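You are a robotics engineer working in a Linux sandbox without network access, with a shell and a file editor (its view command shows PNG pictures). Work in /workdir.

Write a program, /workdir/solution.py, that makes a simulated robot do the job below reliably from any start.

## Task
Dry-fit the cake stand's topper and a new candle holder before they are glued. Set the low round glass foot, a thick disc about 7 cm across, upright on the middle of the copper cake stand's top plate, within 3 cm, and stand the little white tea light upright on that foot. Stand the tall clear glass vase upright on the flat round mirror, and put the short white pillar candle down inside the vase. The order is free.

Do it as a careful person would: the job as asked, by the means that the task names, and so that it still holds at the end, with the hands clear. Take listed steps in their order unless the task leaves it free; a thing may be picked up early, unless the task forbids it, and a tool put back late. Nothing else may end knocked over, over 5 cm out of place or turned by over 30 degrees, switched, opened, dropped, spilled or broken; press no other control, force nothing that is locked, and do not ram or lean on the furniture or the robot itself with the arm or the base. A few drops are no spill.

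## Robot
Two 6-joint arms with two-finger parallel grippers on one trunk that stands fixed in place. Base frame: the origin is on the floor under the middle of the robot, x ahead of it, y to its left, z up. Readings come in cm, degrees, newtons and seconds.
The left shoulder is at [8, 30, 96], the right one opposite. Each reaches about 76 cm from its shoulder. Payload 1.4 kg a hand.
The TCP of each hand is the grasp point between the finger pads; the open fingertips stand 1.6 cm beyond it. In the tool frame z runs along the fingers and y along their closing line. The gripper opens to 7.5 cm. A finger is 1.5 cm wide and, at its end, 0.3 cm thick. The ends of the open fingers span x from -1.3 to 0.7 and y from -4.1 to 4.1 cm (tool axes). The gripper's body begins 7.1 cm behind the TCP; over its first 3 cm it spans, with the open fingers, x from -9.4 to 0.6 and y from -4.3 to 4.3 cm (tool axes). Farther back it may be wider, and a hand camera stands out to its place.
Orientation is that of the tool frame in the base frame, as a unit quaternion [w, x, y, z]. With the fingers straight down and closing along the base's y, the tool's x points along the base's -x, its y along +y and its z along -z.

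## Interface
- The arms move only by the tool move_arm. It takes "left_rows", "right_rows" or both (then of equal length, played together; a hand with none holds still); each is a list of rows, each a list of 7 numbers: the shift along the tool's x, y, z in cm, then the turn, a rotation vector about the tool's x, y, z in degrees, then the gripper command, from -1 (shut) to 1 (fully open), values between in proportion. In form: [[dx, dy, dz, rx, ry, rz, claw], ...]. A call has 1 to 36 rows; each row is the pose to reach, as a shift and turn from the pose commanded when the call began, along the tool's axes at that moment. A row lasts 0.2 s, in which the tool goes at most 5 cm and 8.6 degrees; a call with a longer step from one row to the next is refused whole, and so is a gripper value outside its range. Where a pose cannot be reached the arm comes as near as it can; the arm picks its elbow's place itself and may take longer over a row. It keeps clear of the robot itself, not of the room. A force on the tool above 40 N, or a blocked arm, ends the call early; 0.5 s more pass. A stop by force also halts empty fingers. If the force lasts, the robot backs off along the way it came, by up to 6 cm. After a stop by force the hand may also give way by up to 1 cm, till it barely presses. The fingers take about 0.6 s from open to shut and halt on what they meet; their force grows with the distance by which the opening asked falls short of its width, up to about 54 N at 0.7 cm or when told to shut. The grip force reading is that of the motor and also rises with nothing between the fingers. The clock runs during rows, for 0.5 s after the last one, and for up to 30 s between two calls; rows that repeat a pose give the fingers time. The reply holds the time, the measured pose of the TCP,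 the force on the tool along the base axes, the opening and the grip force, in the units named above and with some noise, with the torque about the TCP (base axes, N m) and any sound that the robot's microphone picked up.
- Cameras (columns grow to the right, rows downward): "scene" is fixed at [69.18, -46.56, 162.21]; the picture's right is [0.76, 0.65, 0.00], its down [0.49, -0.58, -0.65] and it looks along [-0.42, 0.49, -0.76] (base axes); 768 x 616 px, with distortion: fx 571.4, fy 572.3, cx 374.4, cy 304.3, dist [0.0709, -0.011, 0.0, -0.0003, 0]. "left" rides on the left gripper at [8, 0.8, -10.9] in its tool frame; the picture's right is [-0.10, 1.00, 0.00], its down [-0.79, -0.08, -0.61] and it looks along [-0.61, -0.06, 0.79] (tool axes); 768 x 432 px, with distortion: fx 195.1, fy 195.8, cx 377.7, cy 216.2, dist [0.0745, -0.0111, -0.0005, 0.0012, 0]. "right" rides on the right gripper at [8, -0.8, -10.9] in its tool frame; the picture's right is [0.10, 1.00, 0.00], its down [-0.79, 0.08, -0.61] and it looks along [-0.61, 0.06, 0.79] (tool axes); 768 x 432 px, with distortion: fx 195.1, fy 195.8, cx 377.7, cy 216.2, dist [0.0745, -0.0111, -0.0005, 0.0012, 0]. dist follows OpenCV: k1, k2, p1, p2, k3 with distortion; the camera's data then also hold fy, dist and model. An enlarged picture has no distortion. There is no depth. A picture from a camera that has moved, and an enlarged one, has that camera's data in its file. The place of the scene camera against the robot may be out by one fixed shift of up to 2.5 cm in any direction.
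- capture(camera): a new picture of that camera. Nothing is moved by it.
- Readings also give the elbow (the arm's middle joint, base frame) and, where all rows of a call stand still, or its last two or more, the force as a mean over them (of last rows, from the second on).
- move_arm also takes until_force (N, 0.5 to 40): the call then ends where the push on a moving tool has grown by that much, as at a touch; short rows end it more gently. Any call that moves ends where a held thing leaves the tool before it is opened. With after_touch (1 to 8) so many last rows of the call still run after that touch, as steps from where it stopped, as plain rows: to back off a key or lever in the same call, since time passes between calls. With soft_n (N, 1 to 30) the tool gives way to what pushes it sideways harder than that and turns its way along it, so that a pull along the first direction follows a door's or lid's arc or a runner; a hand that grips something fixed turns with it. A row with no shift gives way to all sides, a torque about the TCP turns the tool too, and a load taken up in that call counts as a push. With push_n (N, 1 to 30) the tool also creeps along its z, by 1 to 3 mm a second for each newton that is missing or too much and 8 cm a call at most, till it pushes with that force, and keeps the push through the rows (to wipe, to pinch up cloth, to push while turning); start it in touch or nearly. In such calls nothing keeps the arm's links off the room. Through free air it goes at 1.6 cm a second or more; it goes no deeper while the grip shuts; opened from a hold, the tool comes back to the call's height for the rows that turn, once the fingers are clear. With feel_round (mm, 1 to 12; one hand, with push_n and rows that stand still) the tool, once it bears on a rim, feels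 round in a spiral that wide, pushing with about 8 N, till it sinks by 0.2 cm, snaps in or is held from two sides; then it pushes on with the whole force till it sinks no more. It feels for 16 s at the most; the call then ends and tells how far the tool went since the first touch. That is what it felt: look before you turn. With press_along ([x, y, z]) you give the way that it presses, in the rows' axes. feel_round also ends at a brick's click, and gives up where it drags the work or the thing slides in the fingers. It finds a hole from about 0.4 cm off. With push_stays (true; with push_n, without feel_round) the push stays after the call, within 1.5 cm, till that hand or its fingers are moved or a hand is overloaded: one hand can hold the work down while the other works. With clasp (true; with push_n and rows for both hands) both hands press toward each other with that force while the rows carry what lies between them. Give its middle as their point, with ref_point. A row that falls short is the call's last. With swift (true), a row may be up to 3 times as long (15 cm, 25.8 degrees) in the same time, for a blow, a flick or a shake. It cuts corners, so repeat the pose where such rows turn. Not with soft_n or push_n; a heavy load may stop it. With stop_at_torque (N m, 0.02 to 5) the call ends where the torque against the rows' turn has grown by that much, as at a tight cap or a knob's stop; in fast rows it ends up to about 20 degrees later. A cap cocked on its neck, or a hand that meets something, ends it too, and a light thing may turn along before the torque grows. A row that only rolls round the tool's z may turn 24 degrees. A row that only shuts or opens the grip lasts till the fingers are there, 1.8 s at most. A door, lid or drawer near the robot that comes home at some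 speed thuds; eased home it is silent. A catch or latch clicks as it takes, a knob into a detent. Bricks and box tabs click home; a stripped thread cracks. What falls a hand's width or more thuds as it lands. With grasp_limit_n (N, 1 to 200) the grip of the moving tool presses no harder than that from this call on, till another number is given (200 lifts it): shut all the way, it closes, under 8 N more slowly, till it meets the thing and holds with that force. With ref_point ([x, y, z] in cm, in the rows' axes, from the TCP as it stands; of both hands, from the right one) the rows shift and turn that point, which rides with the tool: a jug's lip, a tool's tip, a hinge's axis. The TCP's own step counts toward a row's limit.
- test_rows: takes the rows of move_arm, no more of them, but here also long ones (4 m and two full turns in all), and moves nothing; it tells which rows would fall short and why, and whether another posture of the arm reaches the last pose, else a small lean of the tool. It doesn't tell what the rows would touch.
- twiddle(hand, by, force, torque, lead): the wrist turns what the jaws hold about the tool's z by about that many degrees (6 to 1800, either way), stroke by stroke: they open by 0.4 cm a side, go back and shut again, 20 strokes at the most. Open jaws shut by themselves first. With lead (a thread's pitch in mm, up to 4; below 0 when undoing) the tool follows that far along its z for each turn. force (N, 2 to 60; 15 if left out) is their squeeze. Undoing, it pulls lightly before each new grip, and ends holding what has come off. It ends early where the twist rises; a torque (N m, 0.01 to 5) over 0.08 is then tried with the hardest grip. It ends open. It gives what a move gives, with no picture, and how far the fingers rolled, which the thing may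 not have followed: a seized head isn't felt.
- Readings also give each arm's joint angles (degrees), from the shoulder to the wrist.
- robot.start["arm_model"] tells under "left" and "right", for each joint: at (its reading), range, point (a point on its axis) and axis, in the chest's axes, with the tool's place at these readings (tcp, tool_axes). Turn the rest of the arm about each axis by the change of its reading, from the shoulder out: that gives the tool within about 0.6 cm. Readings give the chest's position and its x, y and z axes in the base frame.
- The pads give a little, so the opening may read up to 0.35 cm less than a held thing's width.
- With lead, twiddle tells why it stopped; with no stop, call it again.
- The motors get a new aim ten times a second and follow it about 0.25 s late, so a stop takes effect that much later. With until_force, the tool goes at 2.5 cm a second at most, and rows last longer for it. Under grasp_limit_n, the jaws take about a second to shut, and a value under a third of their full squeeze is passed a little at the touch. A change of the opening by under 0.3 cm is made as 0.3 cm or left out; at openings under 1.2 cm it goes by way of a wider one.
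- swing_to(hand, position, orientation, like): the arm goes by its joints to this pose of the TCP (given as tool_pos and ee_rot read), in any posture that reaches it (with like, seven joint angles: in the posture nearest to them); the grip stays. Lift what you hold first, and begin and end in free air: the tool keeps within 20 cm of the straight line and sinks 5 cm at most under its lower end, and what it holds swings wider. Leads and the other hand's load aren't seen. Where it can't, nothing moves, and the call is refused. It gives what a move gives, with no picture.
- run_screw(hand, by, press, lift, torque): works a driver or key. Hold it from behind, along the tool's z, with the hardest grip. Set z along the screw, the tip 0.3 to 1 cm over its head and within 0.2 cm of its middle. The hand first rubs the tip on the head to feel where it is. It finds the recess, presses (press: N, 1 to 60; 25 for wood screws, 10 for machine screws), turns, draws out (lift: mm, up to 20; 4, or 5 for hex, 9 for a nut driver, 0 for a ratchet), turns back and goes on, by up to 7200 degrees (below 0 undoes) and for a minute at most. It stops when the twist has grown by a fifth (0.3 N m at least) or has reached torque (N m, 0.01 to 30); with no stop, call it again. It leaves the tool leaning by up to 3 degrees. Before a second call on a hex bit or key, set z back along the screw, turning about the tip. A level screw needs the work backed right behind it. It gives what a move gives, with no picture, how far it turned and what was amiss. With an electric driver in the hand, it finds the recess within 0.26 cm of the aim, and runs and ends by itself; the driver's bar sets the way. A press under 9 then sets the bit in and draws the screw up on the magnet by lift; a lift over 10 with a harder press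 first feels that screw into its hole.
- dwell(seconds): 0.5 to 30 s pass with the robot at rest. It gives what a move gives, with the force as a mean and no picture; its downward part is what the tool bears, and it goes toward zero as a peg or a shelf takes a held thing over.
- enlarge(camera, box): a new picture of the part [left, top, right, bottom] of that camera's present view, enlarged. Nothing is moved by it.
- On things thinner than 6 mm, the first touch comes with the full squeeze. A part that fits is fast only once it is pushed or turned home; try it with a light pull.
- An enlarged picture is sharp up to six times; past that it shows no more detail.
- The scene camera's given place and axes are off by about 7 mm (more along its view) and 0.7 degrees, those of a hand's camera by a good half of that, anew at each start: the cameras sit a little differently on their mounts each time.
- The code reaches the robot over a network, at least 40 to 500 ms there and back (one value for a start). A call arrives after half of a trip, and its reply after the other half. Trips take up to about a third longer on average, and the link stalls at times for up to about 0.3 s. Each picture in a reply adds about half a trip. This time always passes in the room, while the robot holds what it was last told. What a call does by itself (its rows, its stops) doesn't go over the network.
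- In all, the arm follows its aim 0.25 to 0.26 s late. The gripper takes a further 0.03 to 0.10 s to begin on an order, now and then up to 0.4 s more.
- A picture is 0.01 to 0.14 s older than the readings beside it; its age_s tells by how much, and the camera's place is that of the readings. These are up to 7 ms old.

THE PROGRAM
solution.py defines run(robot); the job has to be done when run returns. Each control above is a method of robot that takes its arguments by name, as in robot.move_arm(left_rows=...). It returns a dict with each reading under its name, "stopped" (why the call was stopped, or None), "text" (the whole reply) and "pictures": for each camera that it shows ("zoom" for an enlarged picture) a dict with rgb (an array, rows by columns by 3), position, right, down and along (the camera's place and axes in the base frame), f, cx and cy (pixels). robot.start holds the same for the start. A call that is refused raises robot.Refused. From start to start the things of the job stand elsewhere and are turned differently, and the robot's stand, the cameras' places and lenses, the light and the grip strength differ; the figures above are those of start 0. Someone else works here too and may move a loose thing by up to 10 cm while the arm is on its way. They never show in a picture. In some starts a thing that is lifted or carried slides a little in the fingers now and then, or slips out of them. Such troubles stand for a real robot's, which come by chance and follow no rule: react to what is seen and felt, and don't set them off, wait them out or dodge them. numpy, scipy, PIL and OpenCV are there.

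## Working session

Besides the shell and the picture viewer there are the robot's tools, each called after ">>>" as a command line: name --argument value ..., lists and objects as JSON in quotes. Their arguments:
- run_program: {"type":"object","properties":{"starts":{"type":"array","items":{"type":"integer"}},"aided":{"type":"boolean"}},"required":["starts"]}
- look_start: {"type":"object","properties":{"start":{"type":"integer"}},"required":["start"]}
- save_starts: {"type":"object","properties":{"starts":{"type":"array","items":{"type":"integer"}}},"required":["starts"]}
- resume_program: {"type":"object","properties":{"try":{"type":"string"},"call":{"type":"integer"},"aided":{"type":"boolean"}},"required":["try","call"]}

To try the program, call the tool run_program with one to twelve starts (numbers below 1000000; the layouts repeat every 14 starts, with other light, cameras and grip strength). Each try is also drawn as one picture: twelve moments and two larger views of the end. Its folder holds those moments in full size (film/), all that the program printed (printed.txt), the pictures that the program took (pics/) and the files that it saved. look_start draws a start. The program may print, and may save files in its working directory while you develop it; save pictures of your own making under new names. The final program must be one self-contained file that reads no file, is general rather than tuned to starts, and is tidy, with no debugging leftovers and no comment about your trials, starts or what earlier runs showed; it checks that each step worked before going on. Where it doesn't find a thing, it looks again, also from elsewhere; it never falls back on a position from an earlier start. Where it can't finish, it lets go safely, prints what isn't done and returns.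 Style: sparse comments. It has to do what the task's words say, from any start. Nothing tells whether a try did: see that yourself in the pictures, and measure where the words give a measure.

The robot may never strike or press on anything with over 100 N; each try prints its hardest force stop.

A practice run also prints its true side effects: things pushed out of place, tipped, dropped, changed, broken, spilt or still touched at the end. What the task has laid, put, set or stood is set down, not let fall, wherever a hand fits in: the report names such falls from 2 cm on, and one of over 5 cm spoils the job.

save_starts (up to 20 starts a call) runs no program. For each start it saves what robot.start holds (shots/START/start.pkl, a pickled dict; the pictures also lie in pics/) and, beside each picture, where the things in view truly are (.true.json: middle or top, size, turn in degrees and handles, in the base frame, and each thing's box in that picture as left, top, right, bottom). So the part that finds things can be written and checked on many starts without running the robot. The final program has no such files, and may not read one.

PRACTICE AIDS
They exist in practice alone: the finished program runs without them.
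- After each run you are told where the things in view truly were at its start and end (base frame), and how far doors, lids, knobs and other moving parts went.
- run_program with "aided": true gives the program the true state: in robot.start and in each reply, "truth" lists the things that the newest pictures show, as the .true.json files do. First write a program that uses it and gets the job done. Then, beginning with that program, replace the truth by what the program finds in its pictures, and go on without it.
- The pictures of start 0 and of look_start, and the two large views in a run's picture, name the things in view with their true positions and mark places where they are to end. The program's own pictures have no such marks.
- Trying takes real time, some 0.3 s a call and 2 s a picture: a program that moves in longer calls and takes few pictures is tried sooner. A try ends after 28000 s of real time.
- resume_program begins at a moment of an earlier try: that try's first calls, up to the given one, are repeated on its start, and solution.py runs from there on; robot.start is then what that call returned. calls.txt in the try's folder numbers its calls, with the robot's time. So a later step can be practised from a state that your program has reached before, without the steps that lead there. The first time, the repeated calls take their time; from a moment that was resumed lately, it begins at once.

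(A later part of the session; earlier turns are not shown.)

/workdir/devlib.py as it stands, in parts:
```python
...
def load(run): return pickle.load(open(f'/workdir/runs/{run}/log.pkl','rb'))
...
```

View /workdir/runs/061_start131/film.png

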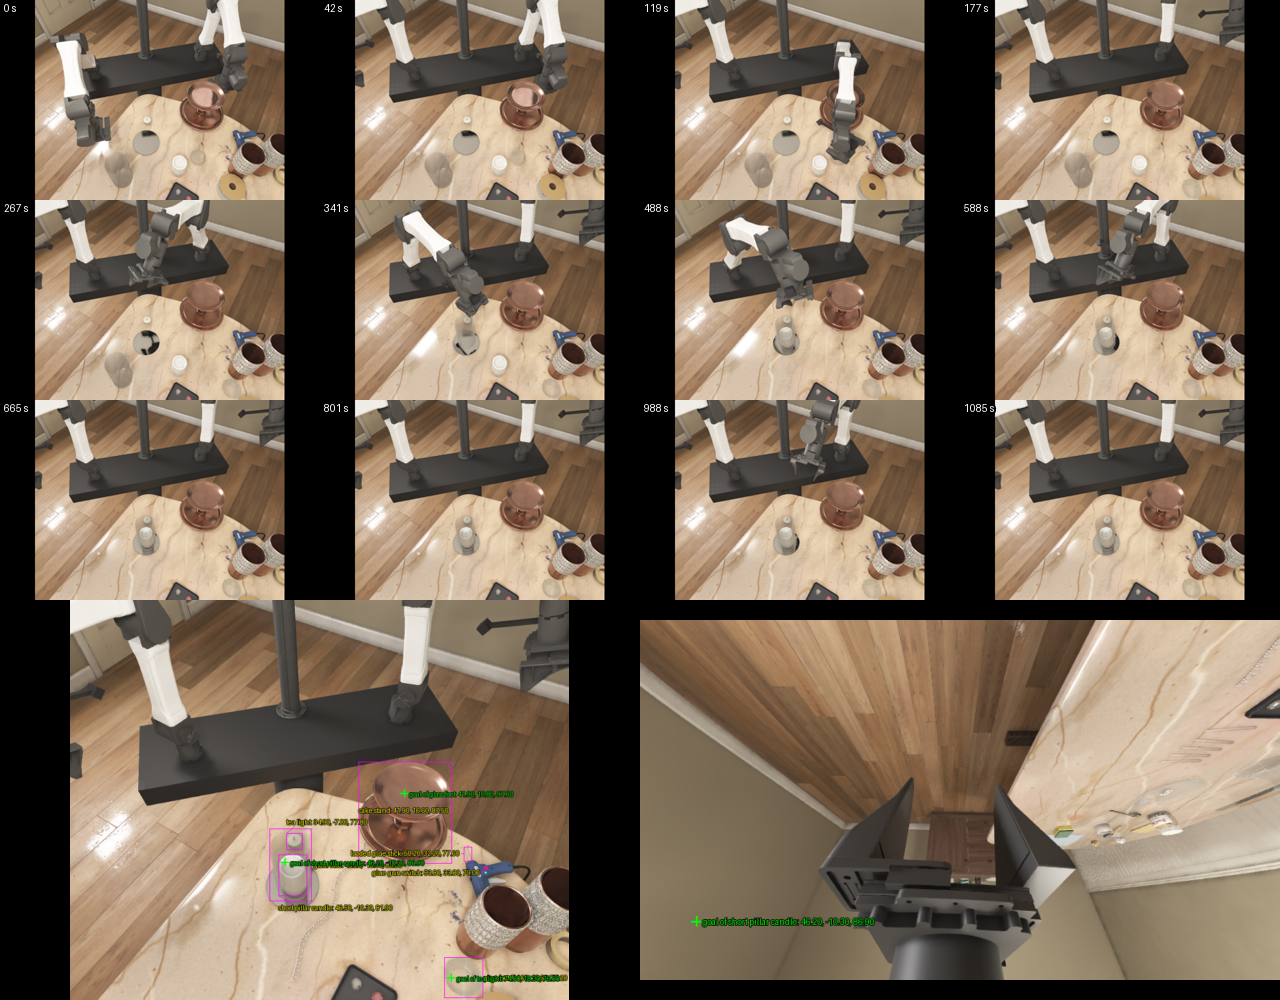

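View /workdir/runs/061_start134/film.png

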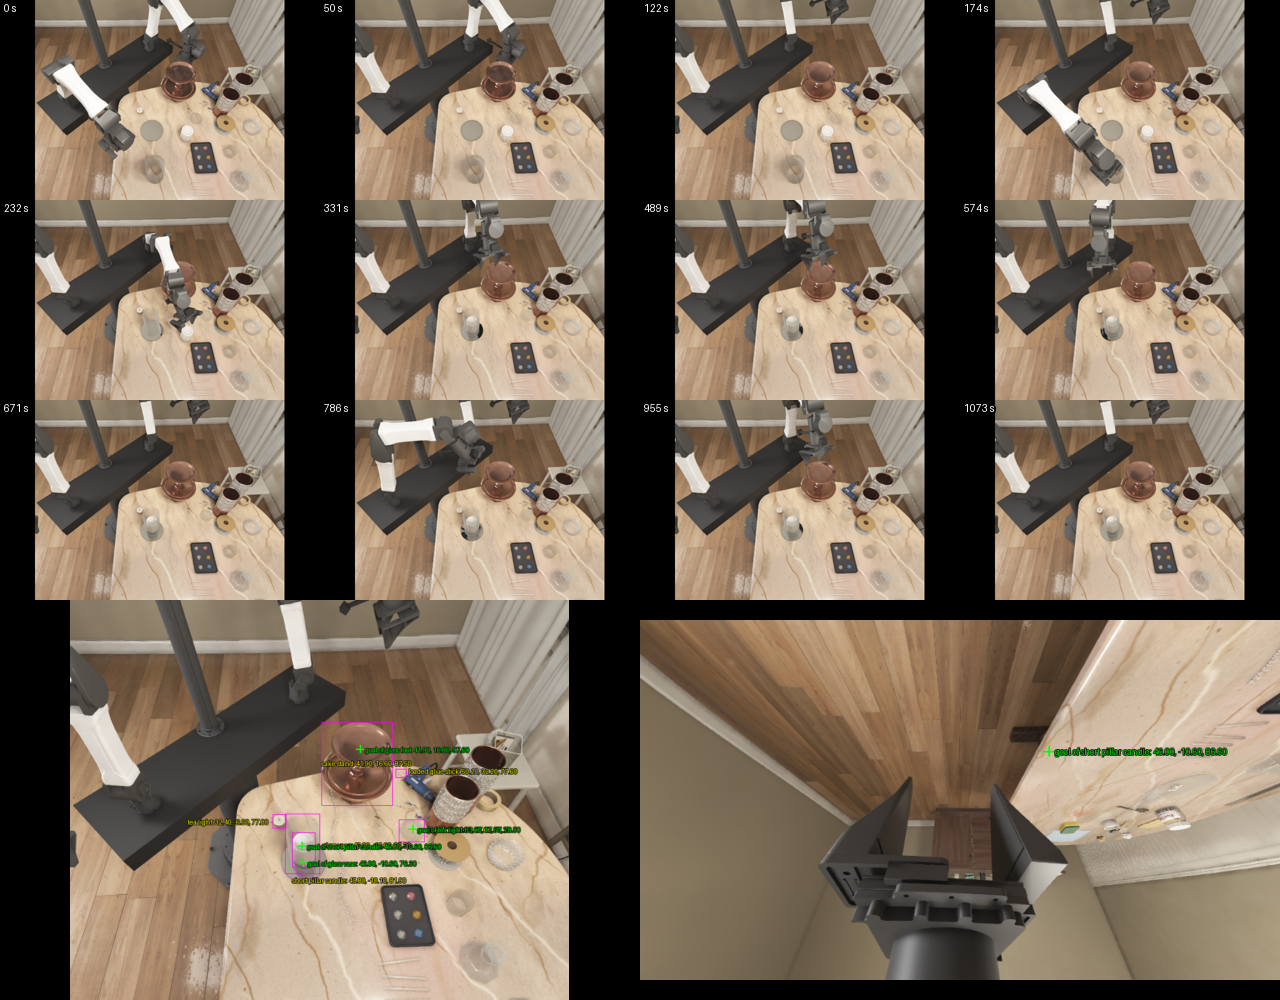

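```bash
cd /workdir; awk '$2>95 && $2<175' runs/061_start131/calls.txt | tr '\n' ';'; echo; ls runs/061_start131/pics | grep png | sed -n 55,85p | tr '\n' ' '; cat dev/trace.py; cat dev/rec.py; cat tr.sh; cat mont.py; cat tplan.py
```

```text
81 108.5 s move_arm;82 109.6 s move_arm;83 117.3 s move_arm;84 117.5 s capture;85 118.3 s enlarge;86 118.6 s capture;87 118.9 s enlarge;88 119.5 s capture;89 119.8 s enlarge;90 120.1 s enlarge;91 120.4 s enlarge;92 120.7 s enlarge;93 121.1 s enlarge;94 121.4 s enlarge;95 124.2 s move_arm;96 126.0 s move_arm;97 128.5 s move_arm;98 130.3 s move_arm;99 133.0 s move_arm;100 134.8 s move_arm;101 140.3 s move_arm;102 141.4 s move_arm;103 146.3 s move_arm;104 147.8 s move_arm;105 152.0 s move_arm;106 152.2 s capture;107 153.1 s enlarge;108 153.4 s enlarge;109 153.8 s enlarge;110 154.1 s enlarge;111 157.0 s move_arm;112 157.2 s capture;113 158.2 s enlarge;114 158.5 s enlarge;115 158.8 s enlarge;116 159.1 s enlarge;117 163.2 s move_arm;118 163.6 s capture;119 164.5 s enlarge;120 164.8 s enlarge;121 165.2 s enlarge;122 165.5 s enlarge;123 168.8 s move_arm;124 169.0 s capture;125 169.9 s enlarge;126 170.2 s enlarge;127 170.6 s enlarge;128 170.9 s enlarge;
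080_zoom.png 081_zoom.png 082_zoom.png 084_zoom.png 087_scene.png 088_zoom.png 089_zoom.png 090_zoom.png 091_zoom.png 092_zoom.png 093_zoom.png 099_left.png 100_zoom.png 101_scene.png 102_zoom.png 103_scene.png 104_zoom.png 105_zoom.png 106_zoom.png 107_zoom.png 108_zoom.png 109_zoom.png 125_right.png 126_zoom.png 127_zoom.png 128_zoom.png 129_zoom.png 132_right.png 133_zoom.png 134_zoom.png 135_zoom.png TRUE={'cake stand':"cake stand's top plate",'mirror':'round mirror','vase':'glass vase','pillar candle':'short pillar candle','glass foot':'glass foot','tea light':'tea light'}
MID={'cake stand':21.6,'mirror':.3,'vase':9,'pillar candle':4.7,'glass foot':1.22,'tea light':1.8}
REC=None; LINES=[]; HELD=None
def say(*a): LINES.append(f'[{len(REC.log)-1}] '+' '.join(str(x) for x in a))
def tru(thing):
    for _,_,r in REC.log[::-1]:
        for x in r.get('truth',[]):
            if x['name']==TRUE.get(thing.name) and (thing.name!='mirror' or 'top' in x): return np.array(x.get('centre',x.get('top')))-Z*MID[thing.name],x.get('tilt')
    return None,None
def pack(v):
    if not hasattr(v,'packed'): v.packed=(cv2.imencode('.jpg',v.rgb,[1,95])[1],v.focal,v.centre,v.dist,None if np.isscalar(v.filled) else cv2.imencode('.png',(v.filled>0).astype(np.uint8))[1],v.pose,v.cover)
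    return v.packed
def wrap(owner,name,after):
    old=getattr(owner,name) if owner else globals()[name]
    def new(*a,**k):
        pre=getattr(after,'pre',lambda *a,**k:None)(*a,**k); r=old(*a,**k); after(r,pre,*a,**k); return r
    setattr(owner,name,new) if owner else globals().__setitem__(name,new)
def a_sight(r,pre,s,thing,views,grids):
    n=grids[0].shape[0]; say('  sight',thing.name,'n',n,'views',len(views),'fit %.2f'%r[0],r[1],'each',np.array([likeness(thing,shift([r[1]]),[v],.15)[0] for v in views]) if r[1] is not None else '','true',*tru(thing))
    if n<50 and n!=15: REC.note('sight',thing=thing.name,views=[pack(v) for v in views],place=r[1],n=n,truth=tru(thing),fit=r[0])
wrap(Eyes,'best_sighting',a_sight)
def a_close(r,pre,arm,thing,views): say('  aim',thing.name,arm.sure,r)
wrap(None,'aim_error',a_close)
def a_letgo(r,pre,s,arm,*o): say('  LETGO',pre)
def p_letgo(s,arm,*o):
    t=arm.load; su=s.room.goals[t]; a,tilt=tru(t); b=tru(su)[0]
    return None if a is None or b is None else f'{t.name} off {a-b-su.seat*Z} tilt {tilt}'
a_letgo.pre=p_letgo
wrap(Job,'leave',a_letgo)
def a_hold(r,pre,arm,views):
    P=arm.pose@arm.hold; B=arm.pose@pre; say('  hold',arm.load.name,(P-B)[:3,3],np.array([likeness(arm.load,P[None],[v],.15)[0] for v in views]),'at',P[:3,3],'tilt %.1f'%np.degrees(np.arccos(min(1,P[2,2]))),'true',*tru(arm.load),'w',arm.read('grip_width'))
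    REC.note('hold',thing=arm.load.name,views=[pack(v) for v in views],tool=arm.pose,before=pre,after=arm.hold,truth=tru(arm.load))
a_hold.pre=lambda arm,view: arm.hold.copy()
wrap(None,'measure_hold',a_hold)
def a_move(r,pre,arms,room):
    global HELD; HELD=r and r.thing.name
    if r and r.arm: say('MOVE',r.thing.name,r.arm.hand,'cost %.1f'%r.cost,'pitch %.0f'%np.degrees(-np.arcsin(r.grasp[2,0])),'head %.0f'%np.degrees(np.arctan2(-r.grasp[0,1],r.grasp[1,1])),'' if r.push is None else f'SLIDE {r.push} lean {np.degrees(np.arccos(-r.grasp[2,2])):.0f}')
    else: say('MOVE none',r and r.thing.name)
wrap(None,'next_move',a_move)
def a_glide(r,pre,arm,goal,*a,**k): say('   glide err',arm.pose[:3,3]-goal[:3,3],'z %.1f'%goal[2,3],'F',arm.read('wrist_force'))
wrap(Arm,'glide',a_glide)
def a_settle(r,pre,arm,goal,*a,**k): say('   settle err',arm.pose[:3,3]-goal[:3,3],'rot %.1f'%np.degrees(norm(untwist(inv(goal)@arm.pose)[3:])))
wrap(Arm,'settle',a_settle)
def a_fing(r,pre,arm,*a,**k): say('   fingers',a,arm.read('grip_width'),arm.read('grip_force'),'moved',arm.pose[:3,3]-pre,'THUD' if 'heard' in arm.reply['text'] else '')
a_fing.pre=lambda arm,*a,**k: arm.pose[:3,3]
wrap(Arm,'set_fingers',a_fing)
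def a_route(r,pre,arm,goal): g=arm.gaps(resample(r,np.linspace(0,1,40))).min(-1); say('   route',arm.hand,'gaps %.1f %.1f %.1f'%(g[0],g.min(),g[-1]))
wrap(Arm,'route',a_route)
def a_tie(r,pre,s,*a): say('   tie',len(s.points),(s.arm.tool(s.read+s.offset)-s.arm.tool(s.read+pre))[:3,3])
a_tie.pre=lambda s,*a: s.offset
wrap(Shot,'tie',a_tie)
_init=Trouble.__init__
def _tr(s,*a): _init(s,*a); say('TROUBLE',*a,'|',REC.log[-1][2].get('stopped'),REC.log[-1][2].get('time'),*[(n,x.get('centre'),x.get('tilt')) for x in REC.log[-1][2].get('truth',[]) for n in TRUE if x['name']==TRUE[n] and n in str(a)+str(HELD)])
Trouble.__init__=_tr
_run=run
def run(robot):
    global REC
    REC=Recorder(robot); t0=time.process_time()
    try: _run(REC)
    finally:
        open('trace.txt','w').write('\n'.join(LINES)+f'\ncpu {time.process_time()-t0:.0f} rss {__import__("resource").getrusage(0).ru_maxrss//1024}\n')
        REC.log=[(n,k,{a:b for a,b in r.items() if a!='pictures' or i==0}) for i,(n,k,r) in enumerate(REC.log)]; REC.save()
import pickle, time, traceback
np.set_printoptions(linewidth=200, suppress=True, precision=2)
class Recorder:
    def __init__(s, robot):
        s.robot = robot; s.start = robot.start; s.Refused = robot.Refused; s.log = [('start', {}, robot.start)]; s.notes = []
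    def __getattr__(s, name):
        def call(**kw):
            r = getattr(s.robot, name)(**kw); s.log.append((name, kw, {a:b for a,b in r.items() if a!='pictures'})); return r
        return call
    def note(s, tag, **kw): s.notes.append((len(s.log) - 1, tag, kw))
    def truth(s, n):
        for _, _, r in s.log[::-1]:
            for x in r.get('truth', []):
                if x['name'] == n: return np.array(x.get('centre', x.get('top')))
    def save(s): pickle.dump((s.log, s.notes), open('log.pkl', 'wb'))
#!/bin/bash
# tr.sh run from to
awk -v a=${2:-0} -v b=${3:-9999} '{n=substr($1,2)+0; if(n>=a&&n<=b) print}' /workdir/runs/$1/trace.txt | sed -E 's/ each \[[^]]*\]//; s/ F \[.*//; s/  +/ /g' | grep -v -E "${4:-route|n 5 views}" | cut -c1-165
import sys,cv2,numpy as np
def mont(ims,out,cols=2,w=768):
    ims=[cv2.imread(i) if isinstance(i,str) else i for i in ims]
    ims=[cv2.resize(i,(w,int(i.shape[0]*w/i.shape[1])),interpolation=cv2.INTER_AREA if w<i.shape[1] else cv2.INTER_LINEAR) for i in ims]
    rows=[]
    for k in range(0,len(ims),cols):
        a=ims[k:k+cols]; h=max(i.shape[0] for i in a)
        a=[np.pad(i,((0,h-i.shape[0]),(0,0),(0,0))) for i in a]+[np.zeros((h,w,3),np.uint8)]*(cols-len(a))
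        rows.append(np.hstack(a))
    cv2.imwrite(out,np.vstack(rows))
if __name__=='__main__':
    mont(sys.argv[4:],sys.argv[1],int(sys.argv[2]),int(sys.argv[3]))
from devlib import *
from f_plan import *
import time
def world(i):
    L=layout(i)
    T=dict(stand=Thing('cake stand',[(4.4,0,21),(10.2,9.5,11),(8.1,21,22.9)],21.6),mirror=Thing('round mirror',[(6.35,0,.3)],.3),
     foot=Thing('glass foot',[(3.6,0,1.7),(2.2,1.7,2.45)],2.45),light=Thing('tea light',[(1.9,0,1.7),(.5,1.7,3.6)]),vase=Thing('glass vase',[(4.1,0,18)],.9),candle=Thing('short pillar candle',[(2.9,0,9.4)]))
    for t in T.values(): t.pose=shift([*L[t.name][:2],76])
    room=Room(list(T.values())); S=T['stand'].place
    g=grid(*[np.arange(n) for n in Room.SHAPE])+Room.CORNER; tk=np.zeros(Room.SHAPE,bool)
    for dx,dy,r,h in ((26.1,7.8,5.3,20.6),(26.7,16.8,5.3,24.6),(32.2,1.1,5.7,6.8),(16.8,19,8,4)):
        tk|=(np.hypot(g[...,0]-S[0]-dx,g[...,1]-S[1]-dy)<r)&(g[...,2]<76+h)
    room.set_clutter(tk)
    return T,room
G=dict(foot=Grip((0,0,1.3),[(0,0,.8)],20,7.5,(6,7.4)),light=Grip((0,0,1.3),[(0,0,.8)],20,6.2,(3,4.2)),vase=Grip((-1.2,0,-1.2),[(0,3.95,17.7),(0,-3.95,17.7)],20,3.4,(.2,1)),candle=Grip((0,0,1.3),[(0,0,8.6)],20,7.5,(5,6),rise=3))
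if __name__=='__main__':
  for i in range(14):
    T,room=world(i); r=Stub(i); arms=[Arm(r,h,room) for h in HANDS]; t0=time.time(); print('--',i)
    for n,m in (('foot','stand'),('light','foot'),('vase','mirror'),('candle','vase')):
        th,su,g=T[n],T[m],G[n]; dest=su.place+Z*su.seat; rise=3.5
        if n=='candle': dest=dest+Z*7.2; rise=11.5
        txt=''
        for a in arms:
            best=[]; pk=[]
            for k,(tool,c) in enumerate(g.choices()):
                c1=stance_costs(a,th.pose@HEADINGS@tool,g.rise,g.opening,[th]); c2=stance_costs(a,shift(dest)@HEADINGS@tool,rise,g.opening,[th,su,T['stand'] if n=='light' else None],[th])
                best.append((c+c1.min()+c2.min(),k%13*5,c1.argmin()*10,c2.argmin()*10,c1.min(),c2.min())); pk.append(c1.min()+c)
            b=min(best); txt+=f' | {a.hand[0]} {b[0]:5.1f} p{b[1]:2d} h{b[2]:3d}>{b[3]:3d} ({b[4]:.1f},{b[5]:.1f}) pick {min(pk):.1f}'
        print(f'{n:6s}',txt); th.pose=shift(dest)
    print('t',time.time()-t0)
```

```bash
cd /workdir; cat replay.py; cat t31.py; cat t32.py; cat devlib.py | head -80; ls dev cache | head -60
```

```text
import pickle,glob,json,os,numpy as np,types,sys
from PIL import Image
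class End(BaseException): pass
class Replay:
    class Refused(Exception): pass
    def __init__(s,run):
        s.log,_=pickle.load(open(f'/workdir/runs/{run}/log.pkl','rb')); s.start=s.log[0][2]; s.i=0
        s.pics=[f for f in sorted(glob.glob(f'/workdir/runs/{run}/pics/*.png')) if not os.path.basename(f).startswith('000')]
    def __getattr__(s,name):
        def call(**kw):
            s.i+=1
            if s.i>=len(s.log): raise End
            n,k,r=s.log[s.i]
            if n!=name: print('DIVERGED',s.i,n,name); raise End
            r=dict(r)
            if n in('capture','enlarge'):
                want='zoom' if n=='enlarge' else kw['camera']
                f=s.pics.pop(0); assert want in f,(f,want)
                d=json.load(open(f[:-3]+'json')); d['rgb']=np.array(Image.open(f).convert('RGB')); r['pictures']={want:d}
            return r
        return call
def module(run):
    m=types.ModuleType('sol'); sys.modules['sol']=m; exec(compile(open(f'/workdir/runs/{run}/solution.py').read(),'sol','exec'),m.__dict__); return m
from replay import *
import copy,time
run=sys.argv[1]; m=module(run); os.chdir('/tmp')
old=m.Eyes.hand_view
def hv(s,arm):
    shot=m.Shot(arm); rob=arm.robot
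    if arm.load:
        for reaches in ((16,4),(40,10,4)):
            sh=copy.copy(shot); t=time.time(); ok=sh.tie(s.chart,reaches,2*m.Shot.WANDER)
            print(arm.load.name,reaches,len(sh.points),(arm.tool(sh.read+sh.offset)-arm.tool(sh.read+shot.offset))[:3,3],np.degrees(sh.offset-arm.usual_offset),'%.1f'%(time.time()-t))
        v=shot.view(); g,seen=m.grain(v); Image.fromarray(np.hstack([(128+100*g).astype(np.uint8),(128+40*s.chart).clip(0,255).astype(np.uint8)])).save(f'/workdir/v/g_{arm.load.name[-4:]}.png')
    arm.sure=shot.tie(s.chart,(16,4),2*m.Shot.WANDER if arm.load else m.Shot.WANDER); arm.offset=shot.offset
    return shot.view()
m.Eyes.hand_view=hv
try: m.run(Replay(run))
except End: pass
from devlib import *
from j_job import *
import types
for f in sorted(glob.glob('runs/0[3-5]*/log.pkl')):
    log,notes=pickle.load(open(f,'rb')); room=Room()
    for k,(i,tag,kw) in enumerate(notes):
        if tag=='hold' and kw['thing']=='pillar candle' and notes[k+1][2]['thing']=='vase':
            s=notes[k+1][2]; room.vase.pose=shift(s['place']); out=[]
            want=(kw['tool']@kw['after'])[:3,3]-s['place']
            true=None if kw['truth'][0] is None else (kw['truth'][0]-s['truth'][0])[:2]
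            for d in ([0,0,0],[1,-.5,.3],[-.8,.8,-.3],[.8,.8,0],[-.8,-.8,0]):
                D=shift(d); vs=[unpack(p) for p in kw['views']]; vs[0].pose=D@vs[0].pose; vs[0].cover=placed(D,vs[0].cover)
                arm=types.SimpleNamespace(pose=D@kw['tool'],hold=kw['before'],load=room.candle,grip=GRIPS['pillar candle'],sure=False,adrift=True)
                measure_hold(arm,vs); mv=aim_error(arm,room.vase,vs)
                out.append(((arm.pose@arm.hold)[:3,3]-mv-s['place']-want)[:2])
            print(f[5:-8],'was',want[:2],'true',true,'new-was',*out)
import sys, json, glob, pickle
sys.path.insert(0,'/workdir/m')
import numpy as np
np.set_printoptions(linewidth=200,suppress=True,precision=2)
def layout(i):
    d={}
    for f in glob.glob(f'/workdir/shots/{i}/pics/*.true.json'):
        j=json.load(open(f)); j=j if isinstance(j,list) else j.get('things',j)
        for x in j: d[x['name']]=np.array(x.get('centre',x.get('top')))
    return d
class Stub:
    def __init__(s,i): s.start=pickle.load(open(f'/workdir/shots/{i}/start.pkl','rb'))
def load(run): return pickle.load(open(f'/workdir/runs/{run}/log.pkl','rb'))
def cmdtrace(log):
    """(call, hand, commanded joints, measured joints)"""
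    from b_kin import solve_joints, shift, turn, Rotation
    def rd(r,h):
        T=shift(r[h+'_tool_pos']); T[:3,:3]=Rotation.from_quat(np.roll(r[h+'_ee_rot'],-1)).as_matrix(); return T
    aim={h:rd(log[0][2],h) for h in ('left','right')}; out=[]
    for i,(n,kw,r) in enumerate(log):
        for h,b in (('left',np.array([6,30,96])),('right',np.array([6,-30,96]))):
            if h+'_rows' in kw:
                w=np.array(kw[h+'_rows'][-1]); aim[h]=aim[h]@shift(w[:3])@turn(np.radians(w[3:6]))
                out.append((i,h,np.degrees(solve_joints(b,aim[h])),np.degrees(solve_joints(b,rd(r,h))),aim[h][:3,3].copy(),r))
                if r['stopped']: aim[h]=rd(r,h)
    return out
def rq(r,h):
    q=np.array(r[h+'_joint angles'])[[0,1,3,4,5,6]]; q[4]-=90
    return q*([-1,1,1,1,-1,-1] if h=='left' else 1)
def mkview(v,pose,cover=()):
    from d_view import View
    return View({'rgb':v[0],'f':v[1][0],'cx':v[2][0],'cy':v[2][1]},pose,cover,small(v[3]) if len(v)>3 else 1)
class Start:
    def __init__(s,log): s.start=log[0][2]
NAMES=dict(stand="cake stand's top plate",mirror='round mirror',foot='glass foot',light='tea light',vase='glass vase',candle='short pillar candle')
SIZE=dict(stand=(10.2,23),mirror=(6.4,.3),foot=(3.6,2.5),light=(1.9,3.6),vase=(4.1,18),candle=(2.9,9.4))
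def cached(n):
    c=pickle.load(open(f'/workdir/cache/{n}.pkl','rb'))
    c['views']=[mkview(*c['scene'])]+[mkview(*s) for s in c['shots']]
    c['hv']={k:mkview(*v[0]) for k,v in c['hover'].items()}
    c['T']={k:np.r_[c['truth'][v][:2],76] for k,v in NAMES.items()}
    for k in OTHERS: c['T'][k]=other(n,k)
    return c
def crop(v,p,name,size=300,lines=(),gain=1,pad=1.5):
    import cv2
    from a_geom import grid
    r,h=SIZE[name]; P=v.project(p+grid([-1,1],[-1,1],[0,1]).reshape(-1,3)*[r+pad,r+pad,h]); m=(P.min(0)+P.max(0))/2; s=size/min(3000,(P.max(0)-P.min(0)).max())
    M=np.c_[np.eye(2)*s,size/2-m*s]; im=cv2.warpAffine(v.rgb[...,::-1],M,(size,size),flags=cv2.INTER_CUBIC)
    if gain!=1:
        med=np.median(im.reshape(-1,3),0); im=np.clip((im-med)*gain+150,0,255).astype(np.uint8)
    for L in lines:
        for q in v.project(L)*s+M[:,2]: cv2.circle(im,tuple(np.clip(q*16,-1e5,1e5).astype(int)),12,(0,200,0),-1,cv2.LINE_AA,4)
    return im
def things():
    from c_room import Thing
    return dict(stand=Thing('cake stand',[(4.4,0,21),(10.2,9.5,11.4),(8.1,21,22.9)],[(-.3,[(7.9,22.9)]),(-.3,[(9.7,11.2)])],21.6),
     mirror=Thing('round mirror',[(6.35,0,.3)],[(1,[(6.35,.3)])],.3),
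     foot=Thing('glass foot',[(3.6,0,1.7),(2.2,1.7,2.45)],[(1,[(3.6,.25),(2.95,1.8),(2.1,2.5)]),(0,[(3.62,.06)])],2.45),
     light=Thing('tea light',[(1.9,0,1.7),(.5,1.7,3.6)],[(.5,[(1.9,.2),(1.9,1.8)]),(1,[(1.9,1.8)]),(.5,[(1.6,1.8)])]),
     vase=Thing('glass vase',[(4.1,0,18)],[(1,[(4.1,.1),(4.1,18)]),(.5,[(3.7,.7)]),(0,[(4,18)])],.9),
     candle=Thing('short pillar candle',[(2.9,0,9.4)],[(1,[(2.9,.2),(2.9,9.1)]),(1,[(2.88,9.1)]),(.5,[(1.95,8.7)])]),
     short=Thing('short holder',[(4.4,0,19.7)],[(-1,[(3.95,19.6)]),(.5,[(4.25,8.9),(4.25,19.5)])]),
     tall=Thing('tall holder',[(4.4,0,23.7)],[(-1,[(3.95,23.6)]),(.5,[(4.25,12.9),(4.25,23.5)])]),
     spool=Thing('spool',[(4.8,0,5.9)],[(-.5,[(4.7,5.8)]),(-.5,[(1.25,5.8)]),(.5,[(4.75,.1)])]))
def gauged(n,p):
    x=pickle.load(open('/workdir/cache/gauge.pkl','rb'))[n]
    return np.r_[(p[:2]-[45,0])@np.array([[1,x[2]],[-x[2],1]])+[45,0]+x[:2],76]
OTHERS=dict(short='short candle holder',tall='tall candle holder',spool='ribbon spool')
SIZE.update(short=(4.3,19.6),tall=(4.3,23.6),spool=(4.7,5.8))
def other(n,name):
    L=layout(n); L0=layout(0)
    return np.r_[(L0[OTHERS[name]]-L0['round mirror']+L['round mirror'])[:2],76]
def unpack(p):
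    import cv2
    from d_view import View
    rgb=cv2.imdecode(p[0],1); return View({'rgb':rgb,'f':p[1][0],'fy':p[1][1],'cx':p[2][0],'cy':p[2][1],'dist':p[3]},p[5],p[6],1 if p[4] is None else small(p[4] if p[4].dtype==bool else cv2.imdecode(p[4],0)))
def overlay(v,thing,pose,size=400,pad=1.5,gain=1,show=True):
    import cv2
    from h_find import strokes,grid,apply
    r=thing.radius+pad; P=v.project(apply(pose,grid([-r,r],[-r,r],[0,thing.height]).reshape(-1,3))).clip(0,v.size); m=(P.min(0)+P.max(0))/2; s=size/max(10,(P.max(0)-P.min(0)).max())
cache:
0.pkl
1.pkl
10.pkl
11.pkl
12.pkl
13.pkl
2.pkl
3.pkl
4.pkl
5.pkl
6.pkl
7.pkl
8.pkl
9.pkl
gauge.pkl
rings.pkl

dev:
column.py
drags.py
endure.py
endure2.py
endure3.py
force.py
jam.py
prof.py
raw.py
rec.py
s1.py
s2.py
s3.py
trace.py
vc.py
```

```bash
cd /workdir; for f in dev/endure.py dev/endure2.py dev/endure3.py dev/raw.py dev/prof.py; do echo "== $f"; cat $f; done; ls runs | tr '\n' ' '
```

```text
== dev/endure.py
import numpy as np
from scipy.spatial.transform import Rotation
np.set_printoptions(linewidth=200, suppress=True, precision=2)
FORCES=(30,10)
def run(robot):
    r=robot.start; h='left'
    def pose(): 
        T=np.eye(4); T[:3,3]=r[h+'_tool_pos']; T[:3,:3]=Rotation.from_quat(np.roll(r[h+'_ee_rot'],-1)).as_matrix(); return T
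    def foot():
        x=[x for x in r.get('truth',[]) if x['name']=='glass foot']
        return (np.array(x[0]['centre']),x[0]['tilt']) if x else (np.full(3,np.nan),0)
    P0=pose(); aim=P0.copy(); aim[2,3]-=0.8; A0=aim.copy(); f0=np.array([63.4,19.2,77.2])
    def go(points,g,**k):
        nonlocal r,aim
        rows=[]; cur=aim[:3,3].copy(); rv=np.degrees(Rotation.from_matrix(aim[:3,:3].T@A0[:3,:3]).as_rotvec())
        for p in points:
            q=A0[:3,3]+p; n=max(2,int(np.linalg.norm(q-cur)/1.2)+1)
            rows+=[[*(aim[:3,:3].T@(cur+(q-cur)*(i+1)/n-aim[:3,3])),*rv,g] for i in range(n)]; cur=q
        r=robot.move_arm(left_rows=rows,**k); aim=A0.copy(); aim[:3,3]=cur
        if r['stopped']: aim=pose()
        return not r['stopped']
    d=np.zeros(3); up=np.array([0,0,5.]); side=np.array([-1,-9,0.])
    for c in range(24):
        F=FORCES[c%len(FORCES)]; go([d],-1,grasp_limit_n=F); s=[f'F{F} w{r[h+"_grip_width"]}']; z0=pose()[2,3]-foot()[0][2]; ok=True
        for pts in ([d+up],[d+up+side],[d+up],[d+up+side],[d+up]):
            ok=go(pts,-1); s.append(f'{r[h+"_grip_width"]}/{pose()[2,3]-foot()[0][2]-z0:.1f}/{foot()[1]}' if ok else 'SLIP')
            if not ok: break
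        print(c,*s,foot() if not ok else '')
        if ok: go([d+[0,0,.8]],-1); go([d+[0,0,.8]],1); go([d+up],1)
        else: go([aim[:3,3]-A0[:3,3]+[0,0,2]],1)
        d=(foot()[0]-f0)*[1,1,0]
        if foot()[1]>20 or not np.linalg.norm(d)<14: break
        go([d+up],1); go([d],1)
== dev/endure2.py
FORCES=(5,15,200); CYCLES=45
def run(robot):
    global REC
    REC=robot=Recorder(robot); job=Job(robot); job.take_stock(); room=job.room; foot=room.foot; arm=job.arms[0]; grip=GRIPS['glass foot']
    gauge=foot.place-tru(foot)[0]; gauge[2]=0; A=foot.place.copy(); B=A+[-1,-12,0]
    grasp=shift(grip.on_thing[0])@downward(0,np.radians(25))@shift(np.negative(grip.on_tool))
    c=sum(stance_costs(arm,shift(p)@HEADINGS@grasp,4.5,OPEN,[foot,room.mirror]) for p in (A,B)); grasp=HEADINGS[c.argmin()]@grasp; print(c.min())
    move=Move(0,foot,arm,grip,grasp); first=True; quick=lambda arm,thing: np.eye(4)
    def rel(): p,t=tru(foot); return arm.pose[2,3]-p[2],t
    for n in range(CYCLES):
        grip.force=F=FORCES[n%len(FORCES)]; s=[f'{n} F{F}']
        try:
            p,t=tru(foot)
            if t>20 or norm(p+gauge-A)>16: print('lost',p,t); break
            foot.pose=shift([*(p+gauge)[:2],TABLE]); pose=job.reach_for(move)
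            if pose is None: continue
            if first: gauge=pose[:3,3]-tru(foot)[0]; gauge[2]=0; first=False; job.inspect=quick
            hold=inv(arm.pose)@pose; arm.set_fingers(0,F); z0=rel()[0]; s.append(f'w{arm.read("grip_width")} f{arm.read("grip_force")}')
            if not 6.5<arm.read('grip_width')<7.3: raise Trouble('no grip')
            arm.load,arm.hold=foot,hold
            for q in (pose[:3,3],B,A,B,A):
                arm.glide(shift([*q[:2],TABLE+4.5])@grasp); z,t=rel(); s.append(f'{arm.read("grip_width")}/{z-z0:.1f}/{t}')
            arm.glide(shift(A)@grasp)
        except Trouble as t: s.append(f'TROUBLE {t} {arm.reply["stopped"] and arm.reply["stopped"][:18]}'); robot.dwell(seconds=1); s.append(str(tru(foot)))
        arm.load=None; arm.lag=np.zeros(6)
        try: arm.set_fingers(OPEN); arm.glide(shift([*arm.pose[:2,3],TABLE+6])@shift([0,0,-grasp[2,3]+1.6])@shift(-grasp[:3,3]*[1,1,0])@grasp)
        except Trouble as t: s.append('T2')
        print(*s)
== dev/endure3.py
FORCES=(5,15,200); CYCLES=36; WAY=np.array([-7,-5,0.]); LIFT=4
np.set_printoptions(linewidth=200, suppress=True, precision=2)
def run(robot):
    arm=Arm.__new__(Arm); arm.robot,arm.hand,arm.room=robot,'left',Room(); arm.base=np.array([6,30,96.]); arm.reply=robot.start; arm.aim=arm.read_pose()
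    arm.offset=arm.usual_offset=np.zeros(6); arm.lag,arm.sense=np.zeros(6),np.zeros(6); arm.opening=0; arm.load=None
    arm.gaps=lambda joints: np.full(np.shape(joints)[:-1]+(1,),3.3)
    robot.capture(camera='left')
    def tru():
        x=[x for x in arm.reply.get('truth',[]) if x['name']=='glass foot'][0]; return np.array(x['centre']),x['tilt']
    arm.reply=robot.dwell(seconds=.5); p,_=tru(); G=shift(-p)@arm.pose; A=np.r_[p[:2],77.2]+WAY*.2; B=A+WAY*.8
    def at(p,h): return shift([*p[:2],77.2+h])@G
    arm.glide(at(A,0)); arm.set_fingers(OPEN); bad=0
    for n in range(CYCLES):
        F=FORCES[n%len(FORCES)]; s=[f'{n} F{F}']
        try:
            p,t=tru()
            if t>20 or norm(p-A)>14 or bad>2: print('lost',p,t); break
            if norm((arm.pose-at(p,0))[:3,3])>.5: arm.glide(at(p,3)); arm.settle(at(p,3),.2)
            arm.glide(at(p,-.8)); arm.set_fingers(0,F); z0=arm.pose[2,3]-tru()[0][2]; s.append(f'w{arm.read("grip_width")} f{arm.read("grip_force")}')
            if not 6.5<arm.read('grip_width')<7.3: bad+=1; raise Trouble('no grip')
            bad=0
            for q in (p,B,A,B,A):
                arm.glide(at(q,LIFT)); p,t=tru(); s.append(f'{arm.read("grip_width")}/{arm.pose[2,3]-p[2]-z0:.1f}/{t}')
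            arm.glide(at(A,0)); arm.lag=np.zeros(6); arm.set_fingers(OPEN)
        except Trouble as t:
            s.append(f'TROUBLE {t} {arm.reply["stopped"] and arm.reply["stopped"][:18]}'); arm.reply=robot.dwell(seconds=1); s.append(str(tru()))
            arm.lag=np.zeros(6); arm.set_fingers(OPEN); arm.glide(at(apply(arm.pose@inv(G),np.zeros(3)),3.5))
        print(*s)
== dev/raw.py
import numpy as np
from scipy.spatial.transform import Rotation
np.set_printoptions(linewidth=200, suppress=True, precision=2)
class Raw:
    def __init__(s,robot,hand,g): s.robot=robot; s.h=hand; s.r=robot.start; s.g=g; s.p0=np.array(s.r[hand+'_tool_pos'])
    @property
    def R(s): return Rotation.from_quat(np.roll(s.r[s.h+'_ee_rot'],-1)).as_matrix()
    def go(s,d=(0,0,0),g=None,n=None,name='glass foot',**k):
        """d: forward, along the closing line, up"""
        if g is not None: s.g=g
        y=s.R[:,1]; f=np.cross(y,[0,0,1]); w=s.R.T@(d[0]*f+d[1]*y+d[2]*np.array([0,0,1.])); n=n or max(2,int(np.linalg.norm(w))+1)
        s.r=s.robot.move_arm(**{s.h+'_rows':[[*(w*(i+1)/n),0,0,0,s.g] for i in range(n)]},**k); r=s.r
        print(d,'g',s.g,np.array(r[s.h+'_tool_pos'])-s.p0,'w',r[s.h+'_grip_width'],r[s.h+'_grip_force'],'F',r[s.h+'_wrist_force'],[(x['centre'],x['tilt']) for x in r.get('truth',[]) if x['name']==name],r['stopped'] or '')
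    def zoom(s,box=(230,150,530,350)): s.robot.enlarge(camera=s.h,box=list(box))
== dev/prof.py
def run(robot):
    global REC
    REC=robot=Recorder(robot); job=Job(robot); job.take_stock(); room=job.room; foot=room.foot
    while True:
        move=best_move(job.arms,foot); arm=move.arm
        try:
            pose=job.reach_for(move)
            if pose is not None: break
        except Trouble as t: print(t); job.take_stock()
    base=arm.pose; print('pitch',np.degrees(-np.arcsin(move.grasp[2,0])), 'z0',base[2,3], arm.read('tool_pos'))
    arm.set_fingers(0,15); print('0',arm.read('grip_width')); arm.set_fingers(OPEN)
    robot.capture(camera='left'); robot.enlarge(camera='left',box=[230,90,530,290])
    for h in (0.3,0.5,0.7,0.9,1.1,1.3,1.5,1.7,1.9,2.1,2.3):
        g=above(base,h); arm.glide(g); arm.settle(g,0.08,4); arm.set_fingers(0,8)
        print('%.2f'%(arm.pose[2,3]-base[2,3]),arm.read('grip_width'),arm.read('grip_force'),*tru(foot)); arm.set_fingers(OPEN)
002_start0 003_start0 004_start4 005_start4 006_start4 007_start2 008_start2 008_start8 009_start11 010_start0 011_start2 012_start0 012_start1 012_start3 012_start4 012_start5 012_start6 012_start7 013_start5 013_start7 014_start10 014_start11 014_start12 014_start13 014_start2 014_start8 014_start9 015_start2 016_start2 017_start2 018_start2 019_start11 019_start2 020_start2 021_start11 022_start0 022_start11 022_start2 023_start0 023_start1 023_start3 023_start4 024_start10 024_start12 024_start13 024_start5 024_start6 024_start7 024_start8 024_start9 025_start8 025_start9 026_start8 027_start7 027_start8 028_start11 028_start3 028_start7 028_start8 029_start3 029_start7 030_start7 031_start7 032_start7 033_start7 034_start7 035_start100 035_start102 035_start103 035_start104 035_start98 035_start99 036_start103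 037_start103 038_start103 038_start7 039_start103 040_start103 041_start2 041_start4 041_start7 042_start2 043_start2 044_start2 045_start2 046_start2 047_start112 047_start113 047_start114 047_start116 047_start117 047_start118 048_start114 048_start118 049_start114 049_start118 050_start112 050_start117 051_start112 051_start117 052_start117 053_start117 054_start117 055_start117 056_start117 057_start117 058_start117 059_start119 059_start120 059_start121 059_start122 059_start123 059_start124 060_start119 060_start125 060_start126 060_start127 060_start128 061_start130 061_start131 061_start132 061_start133 061_start134 
```

```bash
cd /workdir; cat > t34.py <<'E'
import pickle,glob,numpy as np,sys
for f in sorted(glob.glob('runs/0[4-6]*/log.pkl')):
    log,_=pickle.load(open(f,'rb'))
    for h in ('left','right'):
        cur=None
        for i,(n,k,r) in enumerate(log):
            if n!='move_arm' or h+'_rows' not in k: continue
            w=r[h+'_grip_width']; shut=k[h+'_rows'][-1][6]==-1
            if cur is None and shut and 6.6<w<7.4: cur=[]; t0=r['time']
            if cur is not None:
                if not shut: print(f[5:-8],h[0],' '.join(cur)); cur=None; continue
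                cur.append('%.0fs:%.2f@%.0f'%(r['time']-t0,w,r[h+'_tool_pos'][2])+('!'+r['stopped'][11:18] if r['stopped'] else ''))
                if r['stopped']: print(f[5:-8],h[0],' '.join(cur)); cur=None
E
python3 t34.py
```

```text
041_start2 l 0s:7.08@78 3s:7.08@80 4s:7.08@81 10s:4.28@106!row 20 
047_start112 l 0s:7.10@78 2s:7.10@80 3s:7.10@81 9s:7.10@104 9s:7.10@103 15s:7.10@103 17s:7.10@100 19s:7.10@99
047_start113 l 0s:7.10@78 2s:7.10@80 4s:7.10@81 10s:7.10@104 17s:7.10@103 18s:7.10@102 20s:7.10@100 22s:7.10@99
047_start114 l 0s:7.13@78 2s:7.13@79 4s:7.13@81 9s:6.99@104 10s:6.99@104 16s:5.57@102!row 5 (
047_start116 l 0s:7.10@78 3s:7.10@80 4s:7.10@81 10s:6.93@104 15s:6.93@103 16s:6.93@103 18s:6.93@100 20s:6.93@100
047_start117 l 0s:7.08@78 3s:7.08@80 4s:7.08@81 10s:4.08@102!row 12 
047_start118 l 0s:7.09@78 3s:5.44@81!row 9 (
047_start118 l 0s:7.06@78 2s:7.06@80 6s:5.33@90!row 8 (
047_start118 l 0s:7.06@78 2s:7.06@80 4s:7.06@81 8s:4.43@99!row 7 (
047_start118 l 0s:6.98@78 2s:6.98@80 4s:6.98@81 9s:6.88@104 15s:6.88@103 16s:6.88@103 18s:6.88@100 20s:6.88@100
059_start119 l 0s:7.02@78 3s:7.02@80 4s:7.02@82 6s:7.02@81 14s:6.89@103 15s:6.89@103 22s:6.89@103 24s:6.89@100 26s:6.89@100
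059_start120 l 0s:7.05@78 3s:7.05@80 4s:7.05@81 12s:6.96@104 15s:6.96@104 17s:6.96@103 20s:6.96@101 21s:6.96@101
059_start121 l 0s:6.98@78 3s:6.98@79 5s:6.98@81 12s:6.98@104 12s:6.98@103 21s:6.98@102 23s:6.98@99 25s:6.98@99
059_start122 l 0s:7.01@77 3s:6.98@79 5s:6.98@80 12s:6.98@104 14s:6.98@103 21s:6.98@102 22s:6.98@102 24s:6.98@99 26s:6.98@99
059_start123 l 0s:7.01@78 2s:7.01@80 3s:7.01@81 10s:7.01@104 15s:7.01@102 16s:7.01@102 18s:7.01@100 20s:7.01@99
059_start124 l 0s:7.08@78 2s:7.08@80 4s:7.08@81 12s:7.08@104 13s:7.08@104 19s:7.08@102 21s:7.08@99 23s:7.08@99
060_start119 l 0s:6.99@78 2s:6.99@80 10s:6.99@103 17s:6.99@102 18s:6.99@103 20s:6.99@100 22s:6.99@100
060_start125 l 0s:7.03@78 3s:7.03@81 4s:7.03@82 6s:7.02@81 13s:7.02@104 16s:7.02@103 17s:7.02@103 19s:7.02@100 21s:7.02@100
060_start126 l 0s:7.10@78 2s:7.10@80 4s:7.10@81 11s:7.10@104 16s:7.10@103 17s:7.10@102 19s:7.10@100 21s:7.08@99
060_start127 l 0s:7.08@78 2s:7.06@79 4s:7.06@81 12s:7.06@104 18s:7.06@103 20s:7.06@102 22s:7.06@100 23s:7.06@99
060_start128 l 0s:6.99@77 3s:6.99@79 4s:6.99@81 6s:6.99@80 10s:0.00@91!row 7 (
060_start128 l 0s:7.10@78 3s:7.10@80 5s:7.10@81 12s:7.10@104 20s:7.10@102 22s:7.10@102 24s:7.10@100 26s:7.10@99
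```

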